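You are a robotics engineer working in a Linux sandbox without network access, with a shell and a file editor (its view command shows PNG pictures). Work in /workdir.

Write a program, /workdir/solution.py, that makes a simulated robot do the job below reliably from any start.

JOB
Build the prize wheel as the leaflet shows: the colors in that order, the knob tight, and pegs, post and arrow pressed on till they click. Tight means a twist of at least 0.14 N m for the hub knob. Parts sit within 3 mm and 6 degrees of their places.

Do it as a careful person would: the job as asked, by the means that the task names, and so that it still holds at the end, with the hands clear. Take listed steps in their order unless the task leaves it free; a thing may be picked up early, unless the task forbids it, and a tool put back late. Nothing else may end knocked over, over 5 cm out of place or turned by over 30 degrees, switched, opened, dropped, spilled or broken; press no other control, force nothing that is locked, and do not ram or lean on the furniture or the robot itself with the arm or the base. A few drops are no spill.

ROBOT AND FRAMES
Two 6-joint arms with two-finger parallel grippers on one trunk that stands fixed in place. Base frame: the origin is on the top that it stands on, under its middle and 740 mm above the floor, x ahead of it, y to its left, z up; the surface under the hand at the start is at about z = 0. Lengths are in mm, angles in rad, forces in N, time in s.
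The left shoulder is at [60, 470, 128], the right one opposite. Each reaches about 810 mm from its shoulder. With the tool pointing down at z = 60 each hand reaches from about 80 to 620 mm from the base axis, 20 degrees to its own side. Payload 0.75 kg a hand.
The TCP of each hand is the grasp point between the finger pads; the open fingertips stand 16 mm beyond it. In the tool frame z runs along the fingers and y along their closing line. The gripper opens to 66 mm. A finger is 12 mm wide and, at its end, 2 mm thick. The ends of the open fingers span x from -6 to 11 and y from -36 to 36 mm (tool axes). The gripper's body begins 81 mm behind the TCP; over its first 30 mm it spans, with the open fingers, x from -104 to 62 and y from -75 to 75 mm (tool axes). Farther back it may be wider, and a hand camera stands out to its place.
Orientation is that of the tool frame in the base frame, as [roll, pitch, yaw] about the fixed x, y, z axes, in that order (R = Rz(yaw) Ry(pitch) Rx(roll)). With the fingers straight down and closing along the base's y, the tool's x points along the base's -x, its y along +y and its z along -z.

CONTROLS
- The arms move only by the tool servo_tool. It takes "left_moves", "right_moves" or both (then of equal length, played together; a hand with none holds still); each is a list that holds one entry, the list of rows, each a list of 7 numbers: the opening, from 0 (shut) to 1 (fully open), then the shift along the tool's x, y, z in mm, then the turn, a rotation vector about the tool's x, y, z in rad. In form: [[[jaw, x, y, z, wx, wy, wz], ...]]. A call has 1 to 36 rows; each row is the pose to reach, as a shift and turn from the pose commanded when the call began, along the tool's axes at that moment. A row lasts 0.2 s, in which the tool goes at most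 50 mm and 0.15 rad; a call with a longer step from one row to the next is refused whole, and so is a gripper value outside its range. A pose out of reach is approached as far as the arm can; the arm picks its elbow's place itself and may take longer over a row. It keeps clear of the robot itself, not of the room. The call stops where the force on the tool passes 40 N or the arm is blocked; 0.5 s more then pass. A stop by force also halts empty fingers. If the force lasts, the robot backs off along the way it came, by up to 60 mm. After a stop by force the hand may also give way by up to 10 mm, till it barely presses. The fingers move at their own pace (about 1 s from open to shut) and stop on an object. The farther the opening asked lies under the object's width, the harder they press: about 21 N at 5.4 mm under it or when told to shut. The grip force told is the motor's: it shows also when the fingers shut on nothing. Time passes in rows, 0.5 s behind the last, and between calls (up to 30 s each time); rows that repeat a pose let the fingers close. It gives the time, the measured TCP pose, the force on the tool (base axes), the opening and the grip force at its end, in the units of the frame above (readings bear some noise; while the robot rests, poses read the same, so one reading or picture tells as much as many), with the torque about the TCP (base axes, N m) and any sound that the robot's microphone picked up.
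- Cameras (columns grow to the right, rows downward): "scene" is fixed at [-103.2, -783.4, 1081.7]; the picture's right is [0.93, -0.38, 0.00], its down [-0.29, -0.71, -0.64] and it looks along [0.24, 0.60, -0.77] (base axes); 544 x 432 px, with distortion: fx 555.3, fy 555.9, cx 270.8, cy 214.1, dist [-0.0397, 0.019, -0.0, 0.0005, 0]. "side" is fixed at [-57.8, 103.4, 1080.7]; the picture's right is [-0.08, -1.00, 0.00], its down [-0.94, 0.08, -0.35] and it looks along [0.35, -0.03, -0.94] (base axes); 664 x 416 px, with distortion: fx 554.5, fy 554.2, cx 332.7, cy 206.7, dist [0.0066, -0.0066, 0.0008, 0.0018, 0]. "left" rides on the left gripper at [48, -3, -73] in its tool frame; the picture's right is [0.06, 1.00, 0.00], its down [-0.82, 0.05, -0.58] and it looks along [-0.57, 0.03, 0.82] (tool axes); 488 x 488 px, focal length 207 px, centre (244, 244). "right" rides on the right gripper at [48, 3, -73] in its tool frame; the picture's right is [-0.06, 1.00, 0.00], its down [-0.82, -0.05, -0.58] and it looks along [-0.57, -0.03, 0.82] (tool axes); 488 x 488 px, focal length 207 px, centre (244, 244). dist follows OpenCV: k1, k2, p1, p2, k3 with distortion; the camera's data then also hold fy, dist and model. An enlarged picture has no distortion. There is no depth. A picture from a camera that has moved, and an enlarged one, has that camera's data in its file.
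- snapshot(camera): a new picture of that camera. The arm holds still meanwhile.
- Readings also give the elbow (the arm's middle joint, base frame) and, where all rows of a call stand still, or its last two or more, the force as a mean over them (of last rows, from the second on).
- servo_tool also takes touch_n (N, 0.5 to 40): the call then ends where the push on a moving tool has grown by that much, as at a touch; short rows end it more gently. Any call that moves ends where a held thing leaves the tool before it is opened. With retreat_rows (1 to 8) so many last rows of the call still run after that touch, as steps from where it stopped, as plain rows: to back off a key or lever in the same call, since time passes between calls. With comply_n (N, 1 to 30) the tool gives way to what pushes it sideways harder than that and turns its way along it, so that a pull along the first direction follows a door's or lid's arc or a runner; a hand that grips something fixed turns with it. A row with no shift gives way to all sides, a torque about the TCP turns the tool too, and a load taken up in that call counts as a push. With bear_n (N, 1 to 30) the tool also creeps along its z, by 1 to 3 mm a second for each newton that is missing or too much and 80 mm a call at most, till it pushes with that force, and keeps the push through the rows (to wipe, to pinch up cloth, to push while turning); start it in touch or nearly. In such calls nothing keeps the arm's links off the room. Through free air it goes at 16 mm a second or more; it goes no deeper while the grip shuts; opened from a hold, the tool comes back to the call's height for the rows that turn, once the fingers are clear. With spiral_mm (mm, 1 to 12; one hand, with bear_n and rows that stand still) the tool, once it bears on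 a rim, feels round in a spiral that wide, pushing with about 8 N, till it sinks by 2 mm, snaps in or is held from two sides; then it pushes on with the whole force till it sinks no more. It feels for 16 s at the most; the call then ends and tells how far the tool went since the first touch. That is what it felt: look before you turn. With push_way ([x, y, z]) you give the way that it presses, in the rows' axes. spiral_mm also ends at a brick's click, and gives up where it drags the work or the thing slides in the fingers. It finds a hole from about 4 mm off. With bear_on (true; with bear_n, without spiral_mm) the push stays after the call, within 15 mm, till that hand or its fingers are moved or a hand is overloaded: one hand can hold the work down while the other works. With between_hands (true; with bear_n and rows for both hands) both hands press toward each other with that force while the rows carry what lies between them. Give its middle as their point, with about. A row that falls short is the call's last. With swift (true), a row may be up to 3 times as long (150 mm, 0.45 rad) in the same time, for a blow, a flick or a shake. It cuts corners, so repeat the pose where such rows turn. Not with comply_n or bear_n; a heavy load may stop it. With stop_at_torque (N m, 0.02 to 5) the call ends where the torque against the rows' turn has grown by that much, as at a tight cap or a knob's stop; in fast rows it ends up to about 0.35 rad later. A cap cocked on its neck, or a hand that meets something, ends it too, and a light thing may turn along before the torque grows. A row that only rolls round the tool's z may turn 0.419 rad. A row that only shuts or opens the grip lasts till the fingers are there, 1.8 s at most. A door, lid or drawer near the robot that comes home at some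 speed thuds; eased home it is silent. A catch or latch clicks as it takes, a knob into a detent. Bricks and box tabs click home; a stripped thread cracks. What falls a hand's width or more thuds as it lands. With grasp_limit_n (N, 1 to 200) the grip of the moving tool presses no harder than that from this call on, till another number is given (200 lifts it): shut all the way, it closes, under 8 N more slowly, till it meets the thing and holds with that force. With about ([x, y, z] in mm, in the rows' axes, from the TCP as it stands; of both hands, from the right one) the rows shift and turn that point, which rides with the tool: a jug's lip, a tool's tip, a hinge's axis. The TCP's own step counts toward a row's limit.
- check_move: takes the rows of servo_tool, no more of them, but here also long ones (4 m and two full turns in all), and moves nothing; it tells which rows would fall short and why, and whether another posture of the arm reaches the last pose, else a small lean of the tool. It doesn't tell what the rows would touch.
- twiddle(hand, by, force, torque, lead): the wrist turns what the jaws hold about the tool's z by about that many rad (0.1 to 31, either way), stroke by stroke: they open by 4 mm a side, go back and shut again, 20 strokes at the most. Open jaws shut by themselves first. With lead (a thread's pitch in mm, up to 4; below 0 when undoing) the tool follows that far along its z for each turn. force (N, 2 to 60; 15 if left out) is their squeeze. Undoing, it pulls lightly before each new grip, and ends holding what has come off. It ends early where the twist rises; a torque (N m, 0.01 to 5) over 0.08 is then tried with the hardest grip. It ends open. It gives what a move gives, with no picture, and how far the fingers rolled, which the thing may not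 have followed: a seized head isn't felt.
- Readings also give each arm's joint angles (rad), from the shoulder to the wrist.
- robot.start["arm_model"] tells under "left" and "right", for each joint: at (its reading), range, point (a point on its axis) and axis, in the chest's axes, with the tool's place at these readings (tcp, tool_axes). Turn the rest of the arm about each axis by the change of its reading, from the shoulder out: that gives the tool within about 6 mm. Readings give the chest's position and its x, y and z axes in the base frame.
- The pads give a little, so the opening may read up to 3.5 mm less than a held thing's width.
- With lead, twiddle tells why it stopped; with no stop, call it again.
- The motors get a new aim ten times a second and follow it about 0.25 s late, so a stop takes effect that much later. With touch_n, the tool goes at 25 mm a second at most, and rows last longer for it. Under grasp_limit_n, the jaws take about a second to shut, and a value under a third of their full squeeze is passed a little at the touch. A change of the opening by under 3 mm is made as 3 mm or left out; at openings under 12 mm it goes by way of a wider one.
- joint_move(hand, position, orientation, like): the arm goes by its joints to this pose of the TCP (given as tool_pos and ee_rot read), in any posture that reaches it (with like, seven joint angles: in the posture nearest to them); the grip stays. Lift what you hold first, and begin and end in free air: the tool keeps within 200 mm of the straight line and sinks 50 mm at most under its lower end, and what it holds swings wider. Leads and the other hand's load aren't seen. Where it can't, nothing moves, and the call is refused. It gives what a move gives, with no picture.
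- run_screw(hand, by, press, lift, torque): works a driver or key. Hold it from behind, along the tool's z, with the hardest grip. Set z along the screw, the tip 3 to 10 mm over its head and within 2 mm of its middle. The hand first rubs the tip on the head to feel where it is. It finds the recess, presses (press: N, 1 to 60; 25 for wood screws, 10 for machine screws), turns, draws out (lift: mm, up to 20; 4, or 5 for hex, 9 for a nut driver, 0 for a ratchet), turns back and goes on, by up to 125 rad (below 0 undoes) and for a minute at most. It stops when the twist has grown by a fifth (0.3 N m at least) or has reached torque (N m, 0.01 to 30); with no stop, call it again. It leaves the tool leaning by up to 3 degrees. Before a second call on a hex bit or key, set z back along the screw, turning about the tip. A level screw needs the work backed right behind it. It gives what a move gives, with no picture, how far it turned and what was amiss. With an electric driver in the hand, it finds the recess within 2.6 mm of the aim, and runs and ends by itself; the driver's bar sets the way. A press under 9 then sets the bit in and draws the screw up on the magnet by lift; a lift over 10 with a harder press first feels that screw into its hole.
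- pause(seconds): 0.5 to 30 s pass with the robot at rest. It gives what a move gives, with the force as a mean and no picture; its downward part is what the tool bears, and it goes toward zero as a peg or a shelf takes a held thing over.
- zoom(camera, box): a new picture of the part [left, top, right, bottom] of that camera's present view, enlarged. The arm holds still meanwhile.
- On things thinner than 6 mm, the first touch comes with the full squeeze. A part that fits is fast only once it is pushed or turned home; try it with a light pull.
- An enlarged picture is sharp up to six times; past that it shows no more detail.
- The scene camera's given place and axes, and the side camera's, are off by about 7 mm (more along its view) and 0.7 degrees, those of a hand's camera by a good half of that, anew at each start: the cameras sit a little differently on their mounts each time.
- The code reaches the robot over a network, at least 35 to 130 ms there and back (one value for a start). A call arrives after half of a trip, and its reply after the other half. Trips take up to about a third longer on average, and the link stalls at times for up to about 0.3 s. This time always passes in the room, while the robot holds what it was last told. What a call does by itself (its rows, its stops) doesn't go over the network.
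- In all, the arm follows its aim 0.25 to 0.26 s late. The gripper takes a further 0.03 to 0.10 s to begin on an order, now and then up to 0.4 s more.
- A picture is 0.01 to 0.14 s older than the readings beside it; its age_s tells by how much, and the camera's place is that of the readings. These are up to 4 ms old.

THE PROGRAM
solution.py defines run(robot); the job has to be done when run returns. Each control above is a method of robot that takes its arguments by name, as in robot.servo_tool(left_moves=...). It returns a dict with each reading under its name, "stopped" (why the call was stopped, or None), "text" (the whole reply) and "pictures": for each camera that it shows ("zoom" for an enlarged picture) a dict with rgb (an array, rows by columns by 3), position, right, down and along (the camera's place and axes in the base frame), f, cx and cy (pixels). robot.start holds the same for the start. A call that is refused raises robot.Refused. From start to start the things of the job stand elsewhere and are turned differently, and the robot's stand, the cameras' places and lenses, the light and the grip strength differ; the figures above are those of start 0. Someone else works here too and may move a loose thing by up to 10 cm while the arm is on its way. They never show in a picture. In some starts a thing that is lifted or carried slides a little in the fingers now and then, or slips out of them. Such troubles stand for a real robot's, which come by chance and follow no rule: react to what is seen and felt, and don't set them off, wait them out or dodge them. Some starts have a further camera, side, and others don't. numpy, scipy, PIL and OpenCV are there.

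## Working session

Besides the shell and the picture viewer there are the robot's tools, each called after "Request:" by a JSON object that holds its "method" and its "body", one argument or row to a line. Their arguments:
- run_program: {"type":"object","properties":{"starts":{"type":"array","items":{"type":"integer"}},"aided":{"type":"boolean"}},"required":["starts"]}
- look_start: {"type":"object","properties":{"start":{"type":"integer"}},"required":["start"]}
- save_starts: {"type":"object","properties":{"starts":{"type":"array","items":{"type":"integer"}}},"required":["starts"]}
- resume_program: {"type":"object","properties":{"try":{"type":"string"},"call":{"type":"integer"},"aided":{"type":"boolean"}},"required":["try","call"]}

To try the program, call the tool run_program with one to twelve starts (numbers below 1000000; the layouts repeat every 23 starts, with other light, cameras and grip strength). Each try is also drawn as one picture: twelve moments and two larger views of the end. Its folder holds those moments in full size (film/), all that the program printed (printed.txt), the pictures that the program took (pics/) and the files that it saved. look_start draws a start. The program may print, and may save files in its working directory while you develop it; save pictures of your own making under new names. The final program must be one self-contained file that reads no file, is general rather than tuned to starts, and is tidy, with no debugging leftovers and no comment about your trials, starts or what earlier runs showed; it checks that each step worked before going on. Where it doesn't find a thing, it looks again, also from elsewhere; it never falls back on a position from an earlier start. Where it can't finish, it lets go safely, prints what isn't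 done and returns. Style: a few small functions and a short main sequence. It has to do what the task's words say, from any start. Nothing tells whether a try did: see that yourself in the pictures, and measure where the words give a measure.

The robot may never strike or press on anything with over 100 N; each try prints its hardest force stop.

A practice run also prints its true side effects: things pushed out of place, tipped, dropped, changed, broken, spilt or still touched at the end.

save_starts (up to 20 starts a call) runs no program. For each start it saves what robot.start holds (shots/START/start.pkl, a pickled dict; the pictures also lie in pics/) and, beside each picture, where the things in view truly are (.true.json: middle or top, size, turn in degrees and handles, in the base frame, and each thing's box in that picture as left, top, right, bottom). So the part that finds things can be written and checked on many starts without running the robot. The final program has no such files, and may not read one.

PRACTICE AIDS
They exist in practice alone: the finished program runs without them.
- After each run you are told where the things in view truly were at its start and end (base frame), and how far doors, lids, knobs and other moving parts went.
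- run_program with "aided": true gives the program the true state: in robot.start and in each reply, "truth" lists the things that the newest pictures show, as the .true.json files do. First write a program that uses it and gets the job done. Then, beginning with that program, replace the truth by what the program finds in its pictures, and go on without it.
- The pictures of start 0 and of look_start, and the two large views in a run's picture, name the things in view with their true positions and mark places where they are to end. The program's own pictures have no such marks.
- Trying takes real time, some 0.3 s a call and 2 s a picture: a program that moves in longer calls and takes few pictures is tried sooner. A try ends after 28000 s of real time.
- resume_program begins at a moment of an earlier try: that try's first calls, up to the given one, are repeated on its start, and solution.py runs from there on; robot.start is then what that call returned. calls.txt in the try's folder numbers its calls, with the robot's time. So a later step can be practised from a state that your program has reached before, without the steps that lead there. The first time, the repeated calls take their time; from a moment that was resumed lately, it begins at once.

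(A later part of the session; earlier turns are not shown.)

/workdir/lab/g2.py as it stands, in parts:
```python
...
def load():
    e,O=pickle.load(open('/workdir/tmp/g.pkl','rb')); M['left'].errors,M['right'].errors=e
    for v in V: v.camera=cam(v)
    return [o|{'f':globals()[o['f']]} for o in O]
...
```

```bash
cd /workdir && cat src/a_geo.py src/b_shapes.py
```

```text
"""Builds the prize wheel: bearing, disc, knob, wedges, pegs, post and arrow, in the leaflet's order."""
import itertools

import cv2
import numpy as np
from scipy import ndimage, optimize
from scipy.spatial.transform import Rotation

# ---------------------------------------------------------------- poses (4 x 4 matrices, mm and rad)

X, Y, Z = np.eye(3)


class Trouble(Exception):
    """A step did not work out."""


def pose(place=(0, 0, 0), turn=(0, 0, 0)):
    out = np.eye(4)
    out[:3, :3] = cv2.Rodrigues(np.array(turn, float))[0]
    out[:3, 3] = place
    return out


def inv(t):
    return np.linalg.inv(t)


def turn_of(t):
    return Rotation.from_matrix(t[:3, :3]).as_rotvec()


def yaw_of(t):
    return np.arctan2(t[1, 0], t[0, 0])


def flat(x, y, yaw=0.0, z=0.0):
    return pose((x, y, z), Z * yaw)


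def apply(t, points):
    return np.asarray(points, float) @ t[:3, :3].T + t[:3, 3]


def nudge(t, step):
    """The pose shifted by step[:3] and turned by step[3:] about its own origin, in base axes."""
    out = pose(turn=step[3:]) @ t
    out[:3, 3] = t[:3, 3] + step[:3]
    return out


def gap(a, b):
    """The step that nudges pose a to pose b."""
    return np.r_[b[:3, 3] - a[:3, 3], turn_of(b @ inv(a))]


def raised(t, height):
    return pose(Z * height) @ t


def wrap(angle, period=2 * np.pi):
    return (angle + period / 2) % period - period / 2


def norm(v):
    return np.linalg.norm(v, axis=-1)


# ---------------------------------------------------------------- the arm's kinematics

SIDE = {"left": 1, "right": -1}
UPPER, FORE, HAND = np.array([60.0, 0, 300]), 300.0, 199.7
LIMITS = np.array([[-3.05, -1.81, 0.03, -3.05, -1.83, -3.05], [3.05, 1.22, 3.10, 3.05, 2.19, 3.05]])
FLANGE = pose(turn=Y * np.pi / 2)
DOWN = pose(turn=Y * np.pi)
CAMERA = {"left": pose((47.7, -2.9, -72.6), (-0.4903, -0.4619, 1.4598)),
          "right": pose((47.7, 2.9, -72.6), (-0.4697, -0.4979, 1.5746))}


def shoulder(name):
    return np.array([60.0, 470 * SIDE[name], 128])


def forward(name, q):
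    t = pose(shoulder(name), Z * q[0]) @ pose(turn=Y * q[1]) @ pose(UPPER, Y * (q[2] - np.pi / 2))
    return t @ pose(X * FORE, X * q[3]) @ pose(turn=Y * q[4]) @ pose(X * HAND, X * q[5]) @ FLANGE


def backward(name, t):
    """The joint angles, elbow up, that give this tool pose; None out of reach."""
    wrist = t[:3, 3] - t[:3, 2] * HAND - shoulder(name)
    span, upper = norm(wrist), norm(UPPER)
    if not 20 < span < upper + FORE - 0.01:
        return None
    heading, rise = np.arctan2(wrist[1], wrist[0]), np.arcsin(wrist[2] / span)
    first = rise + np.arccos((upper ** 2 + span ** 2 - FORE ** 2) / (2 * upper * span))
    second = rise - np.arccos((FORE ** 2 + span ** 2 - upper ** 2) / (2 * FORE * span))
    lean = np.arctan2(UPPER[2], UPPER[0]) - first
    m = (pose(turn=Z * heading) @ pose(turn=-Y * second)).T @ t @ FLANGE.T
    return np.array([heading, lean, np.pi / 2 - lean - second, np.arctan2(m[1, 0], -m[2, 0]),
                     np.arccos(np.clip(m[0, 0], -1, 1)), np.arctan2(m[0, 1], m[0, 2])])


# ---------------------------------------------------------------- the shapes of the parts

class Prism:
    """A convex outline drawn up from one height to another. A hole shows only its mouth."""

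    def __init__(self, outline, low, high, hole=False, top=True, foot=True):
        self.corners, self.low, self.high = np.array(outline, float), low, high
        self.hole, self.hides, self.top, self.foot = hole, not hole, top, foot
        sides = np.roll(self.corners, -1, 0) - self.corners
        self.lengths = norm(sides)
        self.ways = sides / self.lengths[:, None]
        self.normals = self.ways[:, ::-1] * [1, -1]
        self.sharp = (self.ways * np.roll(self.ways, 1, 0)).sum(1) < 0.8

    @property
    def points(self):
        return np.concatenate([np.insert(self.corners, 2, z, 1) for z in (self.low, self.high)])

    def edges(self, eye, step):
        facing = ((eye[:2] - self.corners) * self.normals).sum(1) > 0
        ends = np.r_[0, np.cumsum(self.lengths)]
        count = max(12, int(ends[-1] / step))
        run = (np.arange(count) + 0.5) * ends[-1] / count
        side = np.searchsorted(ends, run) - 1
        rim = self.corners[side] + self.ways[side] * (run - ends[side])[:, None]
        wall = facing[side] & (not self.hole)
        top, bottom = (wall | (eye[2] > self.high)) & self.top, (wall & self.foot) | (eye[2] < self.low)
        points = [np.insert(rim[top], 2, self.high, 1), np.insert(rim[bottom], 2, self.low, 1)]
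        ways = [np.insert(self.ways[side][shown], 2, 0, 1) for shown in (top, bottom)]
        count = 0 if self.hole else int((self.high - self.low) / step)
        heights = self.low + (np.arange(count) + 0.5) * (self.high - self.low) / max(count, 1)
        for corner in self.corners[(facing != np.roll(facing, 1)) | (facing & self.sharp)]:
            points.append(np.c_[np.tile(corner, (count, 1)), heights])
            ways.append(np.tile(Z, (count, 1)))
        return np.concatenate(points), np.concatenate(ways)

    def depths(self, points):
        """How far the points lie outside each face."""
        return np.c_[points[:, :2] @ self.normals.T - (self.normals * self.corners).sum(1),
                     points[:, 2] - self.high, self.low - points[:, 2]]

    def blocks(self, eye, points):
        near = self.depths(points) + 0.25
        change = self.depths(eye[None]) + 0.25 - near
        crossing = -near / np.where(abs(change) < 1e-9, 1e-9, change)
        return np.where(change < 0, crossing, 0).max(1).clip(0) < np.where(change >= 0, crossing, 1).min(1).clip(None, 1)


def ring(radius, count, phase=0.0):
    angles = phase + np.arange(count) * 2 * np.pi / count
    return np.c_[np.cos(angles), np.sin(angles)] * radius


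def circle(radius, centre=(0, 0)):
    return ring(radius, 96 if radius > 50 else 40) + centre


def box(length, width, centre=(0, 0)):
    return np.array([[1, -1], [1, 1], [-1, 1], [-1, -1]]) * [length / 2, width / 2] + centre


def turned(outline, angle):
    return np.asarray(outline) @ pose(turn=Z * angle)[:2, :2].T


class Dome:
    """The rounded end of a body of revolution, given as (radius, height) pairs."""
    hides = False

    def __init__(self, profile):
        self.points = np.concatenate([np.insert(circle(radius), 2, z, 1) for radius, z in profile])
        self.foot = profile[0][1]

    def edges(self, eye, step):
        rays = self.points - eye
        axes = np.linalg.svd(rays.mean(0)[None])[2]
        seen = rays @ axes[1:].T / (rays @ axes[:1].T)
        hull = self.points[cv2.convexHull(seen.astype(np.float32), returnPoints=False)[:, 0]]
        ways = np.roll(hull, -1, 0) - hull
        middles = hull + ways / 2
        keep = middles[:, 2] > self.foot + 0.01
        return middles[keep], ways[keep] / norm(ways[keep])[:, None]


def wedge_outline():
    arc = np.linspace(-0.496, 0.496, 13)
    return np.r_[[[33.4, -16.6]], np.c_[np.cos(arc), np.sin(arc)] * 84.5, [[33.4, 16.6]]] - (WEDGE_RADIUS, 0)


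SIXTH = np.pi / 3
PLATE_TOP, AXLE, SOCKET = 18.0, (-37.7, 0), (94.8, 0)
POCKET_FLOOR, RIM_TOP, STUD_RADIUS, WEDGE_RADIUS = 7.5, 12.0, 94.0, 59.0
SHAPES = {
    "base": [Prism(box(245, 170), 3.5, PLATE_TOP, foot=False),
             Prism(circle(5, AXLE), PLATE_TOP, 61), Prism(circle(4, AXLE), 61, 72.3, foot=False),
             Prism(box(28.6, 22.4, SOCKET), PLATE_TOP, 32.7), Prism(box(21.2, 15.4, SOCKET), PLATE_TOP, 32.7, hole=True)],
    "bearing": [Prism(circle(16), 0, 12), Prism(circle(6.8), 0, 12, hole=True)],
    "disc": [Prism(circle(102), 0, RIM_TOP, foot=False), Prism(circle(86.4), POCKET_FLOOR, RIM_TOP, hole=True),
             Prism(circle(15), POCKET_FLOOR, 30, foot=False), Prism(circle(5.3), 0, 30, hole=True),
             *(Prism(turned(box(56.4, 3.2, (58.2, 0)), k * SIXTH), POCKET_FLOOR, RIM_TOP, foot=False) for k in range(6)),
             *(Prism(circle(2.4, centre), RIM_TOP, 21.4, foot=False) for centre in ring(STUD_RADIUS, 6))],
    "knob": [Prism(circle(16.3), 8.3, 21.2), Prism(circle(10.3), 0, 8.3, foot=False)],
    "wedge": [Prism(wedge_outline(), 0, 14)],
    "peg": [Prism(circle(6.5), 0, 19, top=False), Dome([(6.5, 19), (6.3, 19.9), (5.6, 20.7), (3.5, 21.5), (0.1, 22)])],
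    "post": [Prism(box(19.3, 13.8), 0, 54.5), Prism(box(7.5, 4.8), 54.5, 62.5, foot=False)],
    "arrow": [Prism(box(21.7, 15.7), 0, 12.4), Prism(box(18.4, 9, (20, 0)), 0, 8),
              Prism([[29.2, -12], [56, 0], [29.2, 12]], 0, 8.2)],
    "leaflet": [Prism(box(301, 424, (150.5, 0)), -3, 0, foot=False), Prism(circle(35, (48, -90)), 0, 0, hole=True)]}
LYING = pose((-11, 0, 6.5), Y * np.pi / 2)
LEANING = pose((0, 0, 4.5), -Y * np.pi / 3)
FINGER = [(16, -1.4, 8.3, 0, 2), (-38, -27, 22, 4.5, 23), (-51, -33, 31, 5.5, 27), (-62, -25, 24, 6, 27), (-81, -25, 24, 6, 30)]


def finger_pieces(width):
    """Convex pieces of both fingers in the tool frame. FINGER lists sections: z, x from and to, y from and to."""
    return [np.array([(x, side * (width / 2 + y), z) for z, *spans in sections for x in spans[:2] for y in spans[2:]])
            for side in (1, -1) for sections in zip(FINGER, FINGER[1:])]
```

```bash
cd /workdir && cat src/c_fit.py src/d_model.py src/e_arm.py
```

```text
# ---------------------------------------------------------------- pictures, and fitting shapes to their edges

class View:
    """A hand camera's picture, with the camera's pose and the mask of the hand's own fingers."""

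    def __init__(self, picture, arm, width):
        self.rgb = picture["rgb"]
        self.smooth = cv2.GaussianBlur(np.sqrt(self.rgb.astype(np.float32) + 8) * 20, (0, 0), 0.7)
        self.focal, self.centre = picture["f"], np.array([picture["cx"], picture["cy"]])
        axes = np.array([picture["right"], picture["down"], picture["along"]]).T
        self.camera = pose(picture["position"], Rotation.from_matrix(axes).as_rotvec())
        self.arm, self.width, self.q = arm, width, backward(arm, self.camera @ inv(CAMERA[arm]))
        self.free = np.ones(self.rgb.shape[:2], np.uint8)

    @property
    def eye(self):
        return self.camera[:3, 3]

    def pixel(self, points):
        local = apply(inv(self.camera), points)
        return local[..., :2] / np.maximum(local[..., 2:], 1e-3) * self.focal + self.centre

    def on_level(self, pixels, height):
        """The points at this height that the pixels show."""
        rays = np.insert((np.asarray(pixels, float) - self.centre) / self.focal, 2, 1, -1) @ self.camera[:3, :3].T
        return self.eye + rays * ((height - self.eye[2]) / np.minimum(rays[..., 2:], -1e-3))

    def sees(self, points):
        return self.sample(self.free, self.pixel(points)[None], cv2.BORDER_CONSTANT)[0] > 0

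    def sample(self, image, pixels, border=cv2.BORDER_REPLICATE):
        grid = np.clip(pixels - 0.5, -1e4, 1e4).astype(np.float32)
        return cv2.remap(image, grid[..., 0], grid[..., 1], cv2.INTER_LINEAR, borderMode=border)

    def cover(self, mask, points, margin):
        """Takes a convex thing out of a mask, with a margin in pixels."""
        points = points[apply(inv(self.camera), points)[:, 2] > 2]
        if len(points) > 2:
            hull = cv2.convexHull(np.clip(self.pixel(points), -2e4, 2e4).astype(np.int32))
            cv2.fillConvexPoly(mask, hull, 0)
            cv2.polylines(mask, [hull], True, 0, 2 * margin)

    def place(self, model, margin=2):
        """Sets the camera's pose by an arm's model and masks the fingers."""
        tool = model.tool(self.q)
        self.camera = tool @ model.mount
        self.free[:] = 1
        for piece in finger_pieces(self.width):
            self.cover(self.free, apply(tool, piece), int(margin * self.focal / 207 + 0.5))

    def colours(self, points):
        """The colours at those of the points that are in view."""
        return self.sample(self.rgb, self.pixel(points)[None])[0][self.sees(points)]

    def edges_near(self, pixels, normals, reach):
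        """The offsets along the normals, and the strengths, of the three strongest edges within reach."""
        steps = np.arange(-reach - 1.5, reach + 1.6, 0.5)
        line = pixels[:, None] + normals[:, None] * steps[:, None]
        along = normals[:, None, ::-1] * [1, -1]
        profile = sum(self.sample(self.smooth, line + along * k) for k in (-2.4, -1.2, 0, 1.2, 2.4)) / 5
        slope = norm(profile[:, 2:] - profile[:, :-2])
        peaks = np.where((slope[:, 1:-1] >= slope[:, :-2]) & (slope[:, 1:-1] > slope[:, 2:]), slope[:, 1:-1], 0)
        best, rows = np.argsort(-peaks, 1)[:, :3], np.arange(len(pixels))[:, None]
        before, top, after = (slope[rows, best + k] for k in range(3))
        return steps[best + 2] + 0.25 * (before - after) / np.minimum(before - 2 * top + after, -1e-6), peaks[rows, best]


def visible_edges(view, shape, where, others=()):
    """Points on the edges of a shape that the view shows, and their directions, in the shape's frame."""
    eye = apply(inv(where), view.eye)
    step = max(0.7, 5 * norm(eye) / view.focal)
    points, ways = (np.concatenate(a) for a in zip(*(prism.edges(eye, step) for prism in shape)))
    seen = view.sees(apply(where, points))
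    for solid, place in [(shape, where), *others]:
        back = inv(place)
        for prism in solid:
            if prism.hides and seen.any():
                seen[seen] = ~prism.blocks(apply(back, view.eye), apply(back @ where, points[seen]))
    return points[seen], ways[seen]


class Fit:
    """A fitted pose, the information on it, and the number and share of edge points that support it."""

    def __init__(self, where, info, count, share):
        self.pose, self.info, self.count, self.share = where, info, count, share


def fit(views, shape, guess, slack, reach, others=(), pivot=None):
    """Moves a shape from its guessed pose till its edges lie on the views' edges.

    slack: how far it may be off, as standard deviations of a nudge (or of a step along and about the pivot's axes);
    reach: how far to seek edges, in mm."""
    where, lever = guess, np.eye(6)
    if pivot is not None:
        lever[:3, 3:] = np.cross(np.eye(3), pivot[:3, 3] - guess[:3, 3]).T
        lever = np.kron(np.eye(2), pivot[:3, :3].T) @ lever
    prior = lever.T @ np.diag(1 / np.square(slack)) @ lever
    info, count, total = np.zeros((6, 6)), 0, 0
    for shrink in (1, 0.6, 0.35, 0.2, 0.1, 0):
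        found = []
        for view in views:
            points, ways = visible_edges(view, shape, where, others)
            if len(points):
                width = max(2.0, shrink * reach * view.focal / norm(where[:3, 3] - view.eye))
                pixels = view.pixel(apply(where, points))
                normals = (view.pixel(apply(where, points + ways * 0.1)) - pixels)[:, ::-1] * [1, -1]
                normals /= norm(normals)[:, None] + 1e-9
                found.append((view, points, pixels, normals, width, *view.edges_near(pixels, normals, width)))
        for _ in range(4):
            info, pull, count, total = np.zeros((6, 6)), np.zeros(6), 0, 0
            for view, points, pixels, normals, width, offsets, strengths in found:
                world = apply(where, points)
                local = apply(inv(view.camera), world)
                misses = offsets - ((view.pixel(world) - pixels) * normals).sum(1)[:, None]
                weights = np.clip(strengths / 6 - 0.3, 0, 1) * np.sqrt(strengths / (strengths[:, :1] + 1e-6))
                weights = weights / (1 + (misses / max(0.7, width / 3)) ** 2) ** 2
                pick = np.arange(len(points)), weights.argmax(1)
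                slope = np.c_[normals, -(normals * local[:, :2]).sum(1) / local[:, 2]] * view.focal / local[:, 2:]
                slope = slope @ view.camera[:3, :3].T
                jacobian = np.c_[slope, np.cross(world - where[:3, 3], slope)]
                weight = weights[pick] / max(0.7, width / 3) ** 2
                info += jacobian.T @ (jacobian * weight[:, None])
                pull += jacobian.T @ (weight * misses[pick])
                count += ((abs(misses) < 1.2) & (strengths > 3)).any(1).sum()
                total += len(points)
            where = nudge(where, np.linalg.solve(info + prior, pull + prior @ gap(where, guess)))
    return Fit(where, info, count, count / max(total, 1))


# ---------------------------------------------------------------- where an arm truly is

class Model:
    """An arm's errors: joint offsets, sag of shoulder and elbow, the place of its foot and of its camera."""

    SPREAD = np.repeat([0.035, 0.012, 4.0, 0.008, 4.0, 0.009], [6, 2, 3, 3, 3, 3])

    def __init__(self, name):
        self.name, self.errors = name, np.zeros(len(self.SPREAD))

    @property
    def mount(self):
        return nudge(CAMERA[self.name], self.errors[14:])

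    def tool(self, q):
        q = q + self.errors[:6] + np.r_[0, self.errors[6:8] * (q[1:3] - (0.4, 1.0)), 0, 0, 0]
        return self.foot() @ forward(self.name, q)

    def foot(self):
        return pose(shoulder(self.name) + self.errors[8:11], self.errors[11:14]) @ pose(-shoulder(self.name))

    def joints(self, tool):
        """The joint readings at which the tool truly has this pose; None out of reach."""
        q = backward(self.name, inv(self.foot()) @ tool)
        if q is not None:
            q = q - self.errors[:6]
            q[1:3] = (q[1:3] + self.errors[6:8] * (0.4, 1.0)) / (1 + self.errors[6:8])
        return q


class Sighting:
    """Where a thing that lies still was seen, in the frame of the camera that saw it."""

    def __init__(self, view, key, found):
        self.arm, self.q, self.key, self.seen = view.arm, view.q, key, inv(view.camera) @ found.pose
        axes = np.kron(np.eye(2), found.pose[:3, :3])
        spread = axes.T @ inv(found.info + np.diag([1e-3] * 3 + [10.0] * 3)) @ axes
        self.weight = np.linalg.cholesky(inv(spread + np.diag([0.25] * 3 + [0.0012] * 3) ** 2)).T

    def miss(self, model, where):
        off = inv(model.tool(self.q) @ model.mount @ self.seen) @ where
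        return self.weight @ np.r_[off[:3, 3], cv2.Rodrigues(off[:3, :3])[0][:, 0]]


def adjust(models, sightings, places):
    """Fits the arms' errors and the flat places of the things to the sightings; returns the new places."""
    keys, size = sorted({s.key for s in sightings}), len(Model.SPREAD)
    ends = np.cumsum([size] * len(models))
    pattern = np.zeros((6 * len(sightings), ends[-1] + 3 * len(keys)))
    for row, s in zip(pattern.reshape(len(sightings), 6, -1), sightings):
        row[:, size * list(models).index(s.arm):][:, :size] = row[:, ends[-1] + 3 * keys.index(s.key):][:, :3] = 1

    def unpack(x):
        *errors, rest = np.split(x, ends)
        for model, error in zip(models.values(), errors):
            model.errors = error * Model.SPREAD
        return {key: flat(*place) for key, place in zip(keys, rest.reshape(-1, 3))}

    def misses(x):
        found = unpack(x)
        rows = np.array([s.miss(models[s.arm], found[s.key]) for s in sightings])
        return np.r_[(rows / (1 + (norm(rows)[:, None] / 4) ** 2) ** 0.35).ravel(), x[:ends[-1]]]

    start = np.concatenate([model.errors / Model.SPREAD for model in models.values()] +
                           [[*places[key][:2, 3], yaw_of(places[key])] for key in keys])
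    pattern = np.r_[pattern, np.eye(*pattern.shape[1:])[:ends[-1]]]
    return unpack(optimize.least_squares(misses, start, jac_sparsity=pattern, x_scale="jac", max_nfev=25, ftol=1e-4).x)


# ---------------------------------------------------------------- moving one arm

OPEN = 66.0


def between(a, b, share):
    return nudge(a, gap(a, b) * share)


def eased(count):
    """Shares of a way, for so many rows, that start and end gently."""
    t = np.arange(1, count + 1) / count
    return (t + t * t * (3 - 2 * t)) / 2


class Arm:
    def __init__(self, robot, name):
        self.robot, self.name, self.model = robot, name, Model(name)
        self.note(robot.start)
        self.aim, self.jaw = self.read, OPEN

    def note(self, reply):
        turn = Rotation.from_euler("xyz", reply[self.name + "_ee_rot"]).as_rotvec()
        self.read = pose(reply[self.name + "_tool_pos"], turn)
        self.q = backward(self.name, self.read)
        self.width = reply[self.name + "_gripper_width"]
        self.reply = reply
        return reply

    @property
    def tool(self):
        return self.model.tool(self.q)

    def follow(self, aims, **options):
        """Plays commanded poses as rows; returns the last reply."""
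        aims = list(aims)
        while aims:
            steps = [inv(self.aim) @ aim for aim in aims[:36]]
            steps = list(itertools.takewhile(lambda step: norm(turn_of(step)) < 2.2, steps))
            rows = [[self.jaw / OPEN, *step[:3, 3].tolist(), *turn_of(step).tolist()] for step in steps]
            reply = self.note(self.robot.servo_tool(**{self.name + "_moves": [rows]}, **options))
            self.aim, aims = aims[len(rows) - 1], aims[len(rows):]
            if reply["stopped"]:
                break
        return reply

    def reset(self):
        """Makes the commanded pose known again; only in free air."""
        self.aim = self.read
        angles = Rotation.from_matrix(self.aim[:3, :3]).as_euler("xyz")
        self.note(self.robot.joint_move(hand=self.name, position=self.aim[:3, 3].tolist(), orientation=angles.tolist(),
                                        like=[float(a) for a in self.reply[self.name + "_joint angles"]]))

    def look(self, centre=None, size=0):
        """A picture; with a centre, an enlarged one that spans so many mm around it."""
        if centre is None:
            picture = self.robot.snapshot(camera=self.name)["pictures"][self.name]
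        else:
            local = apply(inv(self.tool @ self.model.mount), centre)
            half = float(np.clip(size / 2 / local[2] * 207, 41, 240))
            middle = np.clip(local[:2] / local[2] * 207 + 244, half, 488 - half)
            corners = np.r_[middle - half, middle + half].round().astype(int).tolist()
            picture = self.robot.zoom(camera=self.name, box=corners)["pictures"]["zoom"]
        view = View(picture)
        view.arm, view.width = self.name, self.width
        view.q = backward(self.name, view.camera @ inv(CAMERA[self.name]))
        view.camera = self.model.tool(view.q) @ self.model.mount
        return view
```

```bash
cd /workdir && cat src/f_find.py dev/tap.py dev/e9.py lab/lib.py lab/c1.py lab/d1.py
```

```text
# ---------------------------------------------------------------- finding things on the table

HUES = {"red": 357, "orange": 22, "yellow": 47, "green": 138, "blue": 218, "purple": 268}
PINK, BRASS = 338, 40
TABLE = np.array([[-70.0, -650], [720, 650]])
FIXTURES = [([Prism(circle(54), 0, 70), Prism(circle(36), 70, 150), Prism(circle(22), 150, 900)], np.eye(4)),
            *(([Prism(circle(104), 0, 30), Prism(circle(80), 30, 150)], flat(*shoulder(name)[:2])) for name in SIDE)]
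# how a kind lies on the table, the height of its outline, the period of its turn, the step in which to try it
OUTLINES = {"base": (np.eye(4), PLATE_TOP, 2 * np.pi, 0.07), "disc": (np.eye(4), RIM_TOP, SIXTH, 0.07),
            "wedge": (np.eye(4), 14, 2 * np.pi, 0.15), "arrow": (np.eye(4), 9, 2 * np.pi, 0.15),
            "knob": (np.eye(4), 20, 1, 1), "bearing": (np.eye(4), 12, 1, 1),
            "peg": (LYING, 6.5, np.pi, 0.27), "post": (np.eye(4), 54.5, np.pi, 0.27)}


class Thing:
    def __init__(self, kind, where, colour=None):
        self.kind, self.pose, self.colour, self.shape = kind, where, colour, SHAPES[kind]
        self.seat = None

    def __str__(self):
        return f"{self.colour} {self.kind}" if self.colour else self.kind

    @property
    def solid(self):
        return self.shape, self.pose

    @property
    def middle(self):
        return apply(self.pose, self.shape[0].points.mean(0))


def hue_gap(hue, other):
    return abs(wrap(hue - other, 360))


def tint(views, thing):
    """The hue, saturation and brightness of a thing, as medians over the views."""
    prism = thing.shape[0]
    points = prism.points if thing.kind == "peg" else prism.points[len(prism.corners):]
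    points = apply(thing.pose, np.concatenate([points.mean(0) + (points - points.mean(0)) * k for k in (0.6, 0.75)]))
    colours = np.concatenate([view.colours(points) for view in views] + [np.zeros((1, 3))])
    return cv2.cvtColor(np.median(colours, 0).astype(np.float32)[None, None] / 255, cv2.COLOR_RGB2HSV)[0, 0]


def looks_right(views, thing):
    hue, saturation, value = tint(views, thing)
    if thing.kind == "wedge":
        found = min(HUES, key=lambda colour: hue_gap(hue, HUES[colour]))
        thing.colour = thing.colour or found
        return found == thing.colour and saturation > (0.5 if found in ("orange", "yellow") else 0.2)
    return {"arrow": hue_gap(hue, PINK) < 16 and saturation > 0.35, "peg": hue_gap(hue, BRASS) < 14 and saturation > 0.62,
            "knob": value < 0.45 and saturation < 0.5, "base": value < 0.6 and saturation < 0.4}.get(thing.kind, saturation < 0.55)


def near(views, point, most=4):
    """The closest views that show a point."""
    shown = [view for view in views if view.sees(point[None])[0] and norm(point - view.eye) < 2.2 * view.eye[2] + 60]
    return sorted(shown, key=lambda view: norm(point - view.eye) / view.focal)[:most]


def edge_map(views, solids, grid, cell):
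    """The views' edges on a level grid, outside the known solids: strength and doubled direction, as a complex number."""
    total, cover = np.zeros(grid.shape[:2], np.complex64), np.zeros(grid.shape[:2], np.float32)
    for view in views:
        mask = view.free.copy()
        for shape, where in solids:
            for prism in shape:
                view.cover(mask, apply(where, prism.points), 2)
        pixels, distance = view.pixel(grid), norm(grid - view.eye)
        seen = cv2.erode(view.sample(mask, pixels, cv2.BORDER_CONSTANT), np.ones((3, 3))) * (distance < 2.2 * view.eye[2] + 60)
        level = cv2.GaussianBlur(view.sample(view.smooth, pixels), (0, 0), 0.7)
        tensor = ((cv2.Sobel(level, -1, 0, 1) + 1j * cv2.Sobel(level, -1, 1, 0)) ** 2).sum(2) / 64
        floor = (7 * np.minimum(cell * view.focal / distance, 1.5)) ** 2
        weight = seen * (300 / distance) ** 3
        total += tensor / (abs(tensor) + floor) * weight
        cover += weight
    return total / (cover + 0.05)


def likely_places(views, kind, solids, area, count, cell):
    """The poses in an area where the outline of a kind matches the views' edges best."""
    rest, height, period, step = OUTLINES[kind]
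    grid = np.stack([*np.meshgrid(*(np.arange(a, b, cell) for a, b in area.T), indexing="ij")], -1)
    grid = np.insert(grid, 2, height, -1).astype(np.float32)
    edges = edge_map(views, solids, grid, cell)
    parts = [cv2.GaussianBlur(np.ascontiguousarray(part), (0, 0), 0.8) for part in (edges.real, edges.imag)]
    points, ways = (np.concatenate(a) for a in zip(*(p.edges(apply(inv(rest), Z * 3000), cell / 2) for p in SHAPES[kind])))
    points, ways = apply(rest, points), ways @ rest[:3, :3].T
    keep = (abs(points[:, 2] - height) < 5) & (norm(ways[:, :2]) > 0.3)
    points, ways, half = points[keep, :2], ways[keep, :2], int(norm(points[:, :2]).max() / cell) + 2
    yaws, scores = np.arange(0, period, step), []
    for yaw in yaws:
        kernel = np.zeros((2 * half + 1,) * 2, np.complex64)
        across = turned(ways, yaw + np.pi / 2) @ [1, 1j]
        np.add.at(kernel, tuple((turned(points, yaw) / cell + half).round().astype(int).T), (across / abs(across)) ** 2)
        scores.append(sum(cv2.filter2D(part, -1, np.ascontiguousarray(k), borderType=cv2.BORDER_CONSTANT)
                          for part, k in zip(parts, (kernel.real, kernel.imag))).astype(np.float16))
    best, which = np.max(scores, 0).astype(np.float32), np.argmax(scores, 0)
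    peaks = np.argwhere((best == ndimage.maximum_filter(best, int(14 / cell) | 1)) & (best > 0.12 * len(points)))
    peaks = sorted(map(tuple, peaks), key=lambda peak: -best[peak])[:count]
    return [flat(*grid[peak][:2], yaws[which[peak]]) @ rest for peak in peaks]


def settle_on_table(views, kind, guess, solids, slack=(3, 3, 0.3, 0.002, 0.002, 0.15), reach=3):
    """The best fit of a kind near a guess; a peg or a base is also tried the other way round."""
    middle = apply(guess, (0, 0, 11 * (kind == "peg")))
    ways = [guess] + [pose(middle, Z * np.pi) @ pose(-middle) @ guess] * (kind in ("peg", "base"))
    solids = [solid for solid in solids if norm(solid[1][:2, 3] - middle[:2]) < 260]
    return max((fit(views, SHAPES[kind], way, slack, reach, solids) for way in ways), key=lambda found: found.count)


def search(views, kind, solids, count=1, area=TABLE, colours=HUES):
    """Up to count things of a kind that the views show apart from the known solids, the surest first."""
    found = []
    for guess in likely_places(views, kind, solids, area, 2 * count + 6, 3.0 if kind in ("base", "disc") else 1.5):
        thing = Thing(kind, guess)
        close = near(views, thing.middle)
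        if close and looks_right(close, thing) and thing.colour in (None, *colours):
            result = settle_on_table(close, kind, guess, solids)
            thing.pose, thing.share = result.pose, result.share
            if result.share > 0.6 and result.count >= 12:
                found.append(thing)
    kept = []
    for thing in sorted(found, key=lambda thing: -thing.share):
        if all(norm(thing.middle - other.middle) > 12 and (not thing.colour or thing.colour != other.colour) for other in kept):
            kept.append(thing)
    return kept[:count]


def colour_wheels(view):
    """Rings of six patches of the wedges' colours in a picture, each as the patches' pixels by colour."""
    hue, saturation, value = cv2.split(cv2.cvtColor(view.rgb.astype(np.float32) / 255, cv2.COLOR_RGB2HSV))
    nearest = np.argmin([hue_gap(hue, h) for h in HUES.values()], 0)
    patches = []
    for k, colour in enumerate(HUES):
        vivid = (saturation > (0.62 if colour in ("orange", "yellow") else 0.35)) & (value > 0.15) & (view.free > 0)
        mask = cv2.morphologyEx((vivid & (nearest == k)).astype(np.uint8), cv2.MORPH_OPEN, np.ones((3, 3)))
        _, _, stats, centres = cv2.connectedComponentsWithStats(mask)
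        patches.append(centres[1:][stats[1:, 4] > 15] + 0.5)
    for seed in patches[3] if all(map(len, patches)) else ():
        spots = np.tile(seed, (6, 1))
        for _ in range(2):
            spots = np.array([found[norm(found - spots.mean(0)).argmin()] for found in patches])
        order = np.argsort(np.arctan2(*(spots - spots.mean(0)).T[::-1]))
        wheel = spots[order] - spots.mean(0)
        if norm(wheel + np.roll(wheel, 3, 0)).max() < 0.3 * norm(wheel).mean():
            yield {list(HUES)[k]: spots[k] for k in order}


def find_leaflet(views):
    """The leaflet, and the angle of each colour on its wheel "from above", counted from the side of the arrow."""
    centre = np.array([48.0, -90, 0])
    options = []
    for view in views:
        for wheel in colour_wheels(view):
            pixels = np.array(list(wheel.values()))
            spot = view.on_level(pixels.mean(0), apply(LEANING, centre)[2])
            rays = view.on_level(pixels, 0) - view.eye
            for yaw in np.arange(-0.8, 0.81, 0.04):
                sheet = flat(0, 0, yaw) @ LEANING
                sheet[:3, 3] = spot - sheet[:3, :3] @ centre
                hits = view.eye + rays * ((spot - view.eye) @ sheet[:3, 2] / (rays @ sheet[:3, 2]))[:, None]
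                spokes = (apply(inv(sheet), hits) - centre) @ [1j, -1, 0]
                options.append((abs(spokes - 20 * np.exp(1j * (wrap(-np.angle(spokes) + SIXTH / 2, SIXTH) + np.angle(spokes)))).mean(),
                                sheet, dict(zip(wheel, np.angle(spokes)))))
    for miss, sheet, angles in sorted(options, key=lambda option: option[0])[:12:3]:
        result = fit(near(views, apply(sheet, (100, 0, 0)), 8), SHAPES["leaflet"], sheet, (12, 12, 1, 0.003, 0.003, 0.1), 25)
        if miss < 2.5 and result.share > 0.6:
            return Thing("leaflet", result.pose), angles
    return None, None


# ======== DEV HARNESS (not part of the final program)
import pickle, time, sys
np.set_printoptions(precision=2, suppress=True, linewidth=200)
class Tap:
    def __init__(s, robot): s.robot, s.log, s.start, s.Refused = robot, [('start', {}, robot.start)], robot.start, robot.Refused
    def __getattr__(s, k):
        if k.startswith('__'): raise AttributeError(k)
        def f(**a):
            r = getattr(s.robot, k)(**a); s.log.append((k, a, r)); return r
        return f
    def save(s): pickle.dump(s.log, open('log.pkl', 'wb'))
LAG=[]
def okq(q,m=0.2): return q is not None and np.all(q>LIMITS[0]+m) and np.all(q<LIMITS[1]-m*0.6) and q[2]>0.3 and q[4]>0.35 and abs(q[3])<1.6
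def safe(n,T,zmin=75):
    if not okq(backward(n,T)): return False
    p=apply(T,[[x,y,z] for x in(-135,65) for y in(-80,80) for z in (-81,-160)]+[[0,0,16]])
    return p[:,2].min()>zmin and np.all(p[:,0]<535+0.4*p[:,2]) and np.all((p[:,0]>70)|(abs(p[:,1])>100)) and np.all((np.hypot(p[:,0]-60,abs(p[:,1])-470)>110)|(p[:,2]>300))
def viewpoint(n,target,dist,yaw=0,tilt=0,roll=0):
    yaw+=np.arctan2(*(np.array(target,float)-shoulder(n))[1::-1])
    T=pose(turn=Z*yaw)@DOWN@pose(turn=Y*tilt)@pose(turn=X*roll)
    T[:3,3]=np.array(target,float)-T[:3,:3]@(np.array([48,0,-73])+dist*np.array([-0.13,0,0.99]))
    return T
def jgo(A,T,bump=30):
    q0=backward(A.name,A.aim); q1=backward(A.name,T); n=int(np.ceil(max(abs(q1-q0).max()/0.065,norm(gap(A.aim,T)[:3])/25,4)))
    P=[forward(A.name,q0+(q1-q0)*s) for s in eased(n)]
    P=[raised(t,bump*np.sin(np.pi*s)*(backward(A.name,raised(t,45)) is not None)) for t,s in zip(P,eased(n))]
    A.follow(P+[P[-1]]*2); qs=[backward(A.name,p) for p in P]
    LAG.append((A.name,q1,A.q,qs[-1]-qs[-3],q1-q0))
def run(robot):
    robot=Tap(robot); tags=[]
    try:
        L,R=Arm(robot,'left'),Arm(robot,'right'); L.reset(); R.reset()
        rest=lambda A: jgo(A,flat(290,430*SIDE[A.name],0,240)@DOWN)
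        b=np.array([t for t in robot.start['truth'] if t['name']=='wheel base'][0]['centre'])*[1,1,0]
        rest(R)
        for A in (L,R):
            s=SIDE[A.name]
            for x,y in ((330,420),(540,400),(520,130),(310,150),(90,60),(110,280)):
                for tilt in (0,-0.2,0.2,-0.4,0.4,-0.6,0.6):
                    T=viewpoint(A.name,(x,y*s,0),330,0,tilt)
                    if safe(A.name,T): break
                else: print('no',x,y); continue
                jgo(A,T); A.look(); tags.append(('survey',x,y,tilt))
            for yaw,tilt,roll in ((0,0,0.35),(1.2,0,0),(2.3,0.3,-0.3),(0.3,-0.4,-0.35),(-1.2,0,0),(-2.3,0.3,0.3)):
                for d,dt in itertools.product((240,270,300),(0,.2,-.2,.4,-.4)):
                    T=viewpoint(A.name,b,d,yaw,tilt+dt,roll)
                    if safe(A.name,T): break
                else: print('no',yaw); continue
                jgo(A,T); A.look(); tags.append(('cal',yaw,tilt+dt,d))
            if A is R:
                for dt in (0,.1,-.1,.2,-.2):
                    T=viewpoint(A.name,(600,-60,100),330,-0.5,-0.85+dt)
                    if safe(A.name,T): jgo(A,T); A.look(); A.look((600,-60,100),330); tags+=[('leaf',),('leafz',)]; break
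            rest(A)
        if FINGERS:
            T=viewpoint('right',(330,60,170),340,0,-0.75); jgo(R,T,0)
            for yaw in (0,np.pi/2,2.9,-np.pi/2):
                jgo(L,flat(330,60,-1.0,170)@DOWN@pose(turn=-Y*0.75)@pose(turn=Z*yaw),0)
                R.look(apply(L.tool,(0,0,-45)),230); tags.append(('finger',L.q))
    finally:
        robot.save(); pickle.dump((tags,LAG),open('tags.pkl','wb'))
"""offline helpers: loads src as one namespace"""
import sys, glob, pickle, os
sys.path.insert(0,'/workdir')
for _f in sorted(glob.glob('/workdir/src/*.py')):
    exec(compile(open(_f).read(),_f,'exec'),globals())
from mont import montage
np.set_printoptions(precision=2, suppress=True, linewidth=200)
def draw(view, items, scale=2, crop=None, col=(0,0,255)):
    im=cv2.resize(np.ascontiguousarray(view.rgb[...,::-1]),None,fx=scale,fy=scale,interpolation=cv2.INTER_CUBIC)
    P=[]
    for shape,where,*o in items:
        p,_=visible_edges(view,shape,where,*o)
        if not len(p): continue
        px=view.pixel(apply(where,p))*scale; P.append(px)
        for u in px: cv2.circle(im,tuple(np.int32((u-0.5)*16)),14,col,-1,cv2.LINE_AA,4)
    if crop and P:
        P=np.concatenate(P); c=(P.min(0)+P.max(0))/2; h=(P.max(0)-P.min(0)).max()/2+crop
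        im=cv2.getRectSubPix(im,(int(2*h),int(2*h)),tuple(c))
    return im
def runlog(run):
    return pickle.load(open(glob.glob('/workdir/runs/%s*/log.pkl'%run)[0],'rb'))
def views_of(log):
    out=[]; last=log[0][2]
    for k,(m,a,r) in enumerate(log):
        if m in('snapshot','zoom'):
            n=a['camera']; v=View(r['pictures']['zoom' if m=='zoom' else n],n,last[n+'_gripper_width']); v.call=k; v.zoom=m=='zoom'; v.truth=r.get('truth')
            out.append(v)
        elif 'left_tool_pos' in r: last=r
    return out
def bgr(v): return np.ascontiguousarray(v.rgb[...,::-1])
from lib import *
import time
def prep(run):
    log=runlog(run); V=views_of(log); M={n:Model(n) for n in SIDE}
    for v in V:
        if not v.zoom: cv2.fillPoly(v.free,[np.array([[0,225],[190,190],[195,235],[90,488],[0,488]]),np.array([[488,235],[295,188],[290,235],[380,488],[488,488]])],0)
    T={}
    for t in log[0][2]['truth']:
        k=t['name']; x,y,_=t['centre']; a=np.radians(t['yaw'])
        if 'base' in k: T['base']=flat(x,y,a)
        elif 'disc' in k: T['disc']=flat(x,y,a)
        elif 'wedge' in k: T[k]=flat(x,y,a-np.pi/2)
    return log,V,M,T
def recam(V,M):
    for v in V: v.place(M[v.arm])
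def calibrate(V,M,T,show=False):
    P=dict(T)
    for stage,(slack,reach,kinds) in enumerate((([10,10,10,.05,.05,.05],25,['base']),([3,3,3,.01,.01,.015],5,['base','disc','wedge']),([1.5,1.5,1.5,.005,.005,.007],2,['base','disc','wedge']))):
        S=[]; t0=time.time()
        for v in V:
            if v.zoom: continue
            for k,w in P.items():
                if k.split()[-1] not in kinds or norm(w[:3,3]-v.eye)>480: continue
                f=fit([v],SHAPES[k.split()[-1]],w,slack,reach)
                if f.count>(60 if k in('base','disc') else 15) and f.share>0.65: S.append(Sighting(v,k,f)); S[-1].call=v.call; S[-1].f=f
        t1=time.time(); P.update(adjust(M,S,P)); recam(V,M)
        m=[norm(s.miss(M[s.arm],P[s.key])) for s in S]
        if show: print(stage,len(S),'t %.1f %.1f'%(t1-t0,time.time()-t1),' '.join('%s%d:%.0f'%(s.key[0],s.call,x) for s,x in zip(S,m)))
    return P
if __name__=='__main__':
  for run in sys.argv[1:]:
    log,V,M,T=prep(run); P=calibrate(V,M,T,True)
    for n in SIDE: print(n,M[n].errors/Model.SPREAD)
    print({k[:4]:(gap(T[k],P[k])[[0,1,5]]*[1,1,57]).round(1).tolist() for k in T})
    pickle.dump(({n:M[n].errors for n in M},P),open('/workdir/tmp/cal_%s.pkl'%run,'wb'))
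def ready(run):
    log,V,M,T=prep(run); e,P=pickle.load(open('/workdir/tmp/cal_%s.pkl'%run,'rb'))
    for n in M: M[n].errors=e[n]
    recam(V,M); return log,V,M,P
def tri(obs):
    A=np.zeros((3,3)); b=np.zeros(3)
    for v,u in obs:
        d=v.camera[:3,:3]@np.r_[(np.array(u)-v.centre)/v.focal,1]; d/=norm(d); Q=np.eye(3)-np.outer(d,d); A+=Q; b+=Q@v.eye
    return np.linalg.solve(A,b)
from c1 import *
for run in sys.argv[1:]:
    log,V,M,P=ready(run); V=[v for v in V if not v.zoom][:24]; t=time.time()
    leaf,ang=find_leaflet(V); print(run,leaf and leaf.pose[:3,3],ang and {k:int(np.degrees(a)) for k,a in ang.items()},'%.1f'%(time.time()-t))
    S=FIXTURES+[leaf.solid]; tr=log[0][2]['truth']
    for kind,n in (('base',1),('disc',1),('wedge',6),('arrow',1),('knob',1),('bearing',1),('peg',6),('post',1)):
        t=time.time(); F=search(V,kind,S,n+1); S=S+[f.solid for f in F[:n]]
        print(' ',kind,'%.1fs'%(time.time()-t),' '.join('%s(%d,%d|%d) %.2f d%d;'%(f.colour or '',*f.middle[:2],np.degrees(np.arctan2(*f.pose[1::-1,2 if kind=='peg' else 0])),f.share,min(norm(f.middle[:2]-x['centre'][:2]) for x in tr)) for f in F))
```

View /workdir/start0/pics/000_scene.png

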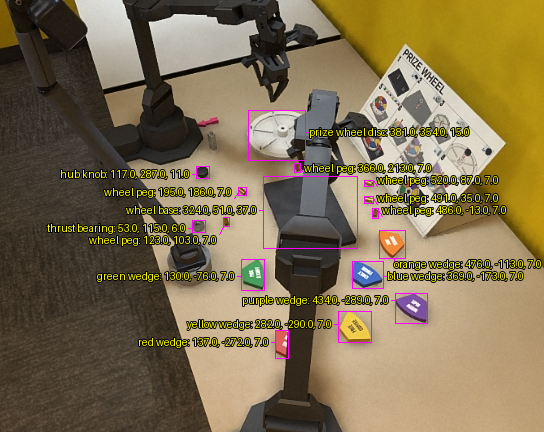

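```bash
cd /workdir && cat lab/lag.py mont.py; ls runs/010_start3 runs/010_start3/pics | head -60; python3 -c "
import pickle
for s in range(12):
    st=pickle.load(open(f'shots/{s}/start.pkl','rb'))
    import json,glob
    T={}
    for f in glob.glob(f'shots/{s}/pics/*.true.json'):
        j=json.load(open(f))
        for t in (j if isinstance(j,list) else j.get('things',j.get('truth',[]))): T[t['name']]=t
    print(s,list(st['pictures']),' '.join('%s(%d,%d)'%(k.replace(' wedge','W').replace('wheel ','')[:7],*t['centre'][:2]) for k,t in T.items()))
"
```

```text
from lib import *
sys.path.insert(0,'/workdir/dev'); from an import plot
def levers(n,q):
    t=forward(n,q); s=shoulder(n); u=np.array([np.cos(q[0]),np.sin(q[0]),0]); e=(pose(turn=Y*q[1])[:3,:3]@UPPER)[0]; w=(t[:3,3]-t[:3,2]*HAND-s)@u; c=t[:3,2]@u
    return e,w,c,t
D=[]
for k,f in enumerate(sorted(glob.glob('/workdir/runs/0[01][90]*/tags.pkl'))):
    for n,qc,q,d,tot in pickle.load(open(f,'rb'))[1]:
        e,w,c,t=levers(n,q); ax5=(pose(turn=Z*q[0])@pose(turn=Y*(q[1]+q[2]-np.pi/2))@pose(turn=X*q[3]))[:3,:3]; g=np.cross(t[:3,2],-Z)
        tau=[0,(0.4*e+0.35*(e+w)+0.9*(w+80*c))/100,(0.35*(w-e)+0.9*(w-e+80*c))/100,g@ax5[:,0],g@ax5[:,1],0]
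        D.append((k*2+(n=='left'),q-qc,d,tot,tau))
K=np.array([d[0] for d in D]); E=np.array([d[1] for d in D])*1000; dr=np.array([d[2] for d in D]); tau=np.array([d[4] for d in D]); tot=np.array([d[3] for d in D])
ims=[]
for j in range(6):
    ok=(abs(dr[:,j])>0.004)&(np.sign(tot[:,j])==np.sign(dr[:,j]))&(abs(tot[:,j])>0.06)
    for s in (1,-1):
        m=ok&(dr[:,j]*s>0); A=np.c_[np.ones(m.sum()),tau[m,j]]; x=np.linalg.lstsq(A,E[m,j],rcond=None)[0]; r=E[m,j]-A@x
        print(j,s,m.sum(),x,'rms %.1f'%r.std(),[round(float(np.mean(r[K[m]==k])),1) for k in np.unique(K[m])])
    im=np.full((400,400,3),255,np.uint8); xs=tau[ok,j] if j in(1,2,3,4) else dr[ok,j]; ys=E[ok,j]
    im=plot([(np.array([x]),np.array([y])) for x,y in zip(xs,ys)][:1]+[(np.array([xs.min(),xs.max()]),np.array([0,0]))],'j%d'%j,450,(xs.min(),xs.max()),(ys.min(),ys.max()))
    for x,y,s in zip(xs,ys,dr[ok,j]): cv2.circle(im,(int(30+(x-xs.min())/np.ptp(xs)*410),int(430-(y-ys.min())/np.ptp(ys)*410)),2,(0,0,255) if s>0 else (255,0,0),-1)
    ims.append(im)
montage(ims,'/workdir/tmp/a.png',3,450)
import sys, cv2, numpy as np
def montage(files, out, cols=3, size=488, rot=False, label=True):
    ims=[]
    for f in files:
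        im=cv2.imread(f) if isinstance(f,str) else f
        if rot: im=im[::-1,::-1]
        s=size/max(im.shape[:2]); im=cv2.resize(im,None,fx=s,fy=s,interpolation=cv2.INTER_AREA if s<1 else cv2.INTER_CUBIC)
        c=np.zeros((size,size,3),np.uint8); c[:im.shape[0],:im.shape[1]]=im[:size,:size]
        if label and isinstance(f,str): cv2.putText(c,'/'.join(f.split('/')[-3:]).replace('/pics','')[-40:],(3,12),0,0.42,(0,255,255),1)
        ims.append(c)
    while len(ims)%cols: ims.append(np.zeros_like(ims[0]))
    cv2.imwrite(out,np.vstack([np.hstack(ims[i:i+cols]) for i in range(0,len(ims),cols)]))
if __name__=='__main__':
    import argparse
    a=argparse.ArgumentParser(); a.add_argument('out'); a.add_argument('files',nargs='+'); a.add_argument('-c',type=int,default=3); a.add_argument('-s',type=int,default=488); a.add_argument('-r',action='store_true')
    a=a.parse_args(); montage(a.files,a.out,a.c,a.s,a.r)
runs/010_start3:
calls.txt
film
film.png
log.pkl
pics
printed.txt
solution.py
tags.pkl

runs/010_start3/pics:
000_left.json
000_left.png
000_right.json
000_right.png
000_scene.json
000_scene.png
000_side.json
000_side.png
006_left.json
006_left.png
008_left.json
008_left.png
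011_left.json
011_left.png
013_left.json
013_left.png
016_left.json
016_left.png
018_left.json
018_left.png
021_left.json
021_left.png
024_left.json
024_left.png
026_left.json
026_left.png
029_left.json
029_left.png
032_left.json
032_left.png
034_left.json
034_left.png
040_right.json
040_right.png
042_right.json
042_right.png
045_right.json
045_right.png
047_right.json
047_right.png
050_right.json
050_right.png
052_right.json
052_right.png
055_right.json
055_right.png
058_right.json
058_right.png
060_right.json
0 ['scene', 'right', 'left', 'side'] base(324,51) thrust (53,115) prize d(381,354) redW(137,-272) blueW(369,-173) yellowW(282,-290) purpleW(434,-289) orangeW(476,-113) greenW(130,-76) peg(491,35) hub kno(117,287)
1 ['scene', 'right', 'left', 'side'] base(345,32) thrust (57,272) prize d(378,338) redW(105,-328) blueW(436,-163) yellowW(347,-343) purpleW(564,-231) orangeW(312,-171) greenW(87,-124) peg(165,-128) hub kno(229,371)
2 ['scene', 'right', 'left', 'side'] base(336,87) thrust (203,122) prize d(365,391) redW(329,-147) blueW(494,-205) yellowW(119,-138) purpleW(44,-294) orangeW(283,-252) greenW(512,-361) peg(249,-142) hub kno(197,257)
3 ['scene', 'right', 'left', 'side'] base(362,-25) thrust (328,406) prize d(394,250) redW(321,-483) blueW(433,-243) yellowW(324,-225) purpleW(58,-177) orangeW(382,-363) greenW(144,-358) peg(123,-90) hub kno(225,60)
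4 ['scene', 'right', 'left', 'side'] base(340,47) thrust (114,198) prize d(481,421) redW(126,-304) blueW(415,-174) yellowW(83,-79) purpleW(252,-341) orangeW(291,-191) greenW(542,-285) peg(227,1) hub kno(94,276)
5 ['scene', 'right', 'left', 'side'] base(318,-68) thrust (173,-69) prize d(384,229) redW(252,-436) blueW(86,-266) yellowW(167,-203) purpleW(352,-380) orangeW(260,-264) greenW(349,-256) peg(486,-332) hub kno(83,338)
6 ['scene', 'right', 'left', 'side'] base(339,66) thrust (76,315) prize d(459,439) redW(177,-309) blueW(477,-39) yellowW(501,-270) purpleW(176,-86) orangeW(301,-228) greenW(326,-380) peg(482,122) hub kno(176,176)
7 ['scene', 'right', 'left', 'side'] base(340,-53) thrust (96,205) prize d(365,256) redW(320,-404) blueW(478,-255) yellowW(273,-501) purpleW(341,-262) orangeW(487,-150) greenW(200,-246) peg(116,-352) hub kno(475,49)
8 ['scene', 'right', 'left', 'side'] base(387,-14) thrust (95,52) prize d(368,235) redW(236,-316) blueW(378,-220) yellowW(124,-62) purpleW(444,-409) orangeW(100,-243) greenW(321,-376) peg(471,-280) hub kno(181,60)
9 ['scene', 'right', 'left', 'side'] base(341,24) thrust (141,247) prize d(325,314) redW(74,-327) blueW(5,-173) yellowW(218,-199) purpleW(172,-31) orangeW(236,-400) greenW(378,-253) peg(172,126) hub kno(129,78)
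10 ['scene', 'right', 'left', 'side'] base(340,-53) thrust (251,411) prize d(448,329) redW(336,-230) blueW(476,-53) yellowW(37,-340) purpleW(461,-275) orangeW(589,-322) greenW(59,-131) peg(180,89) hub kno(267,125)
11 ['scene', 'right', 'left', 'side'] base(379,57) thrust (9,177) prize d(401,380) redW(76,-106) blueW(509,-238) yellowW(155,14) purpleW(223,-205) orangeW(382,-177) greenW(536,-359) peg(154,-349) hub kno(85,212)
```

```bash
cd /workdir && ls runs/010_start3/pics/*.png | tail -12; python3 mont.py tmp/a.png runs/010_start3/pics/013_left.png runs/010_start3/pics/021_left.png runs/010_start3/pics/040_right.png $(ls runs/010_start3/pics/*zoom*.png | head -1) runs/010_start3/pics/000_side.png runs/010_start3/pics/000_right.png -c 3 -s 488; cat runs/010_start3/calls.txt | head -20; cat runs/010_start3/printed.txt | head
```

```text
runs/010_start3/pics/045_right.png
runs/010_start3/pics/047_right.png
runs/010_start3/pics/050_right.png
runs/010_start3/pics/052_right.png
runs/010_start3/pics/055_right.png
runs/010_start3/pics/058_right.png
runs/010_start3/pics/060_right.png
runs/010_start3/pics/063_right.png
runs/010_start3/pics/066_right.png
runs/010_start3/pics/068_right.png
runs/010_start3/pics/071_right.png
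runs/010_start3/pics/072_zoom.png
1 0.9 s joint_move
2 1.7 s joint_move
3 4.3 s servo_tool
4 8.9 s servo_tool
5 9.1 s snapshot
6 11.5 s servo_tool
7 11.6 s snapshot
8 14.7 s servo_tool
9 14.8 s snapshot
10 17.4 s servo_tool
11 17.5 s snapshot
12 21.9 s servo_tool
13 22.1 s snapshot
14 25.7 s servo_tool
15 25.8 s snapshot
16 30.8 s servo_tool
17 31.0 s snapshot
18 37.2 s servo_tool
19 37.3 s snapshot
20 41.6 s servo_tool
```

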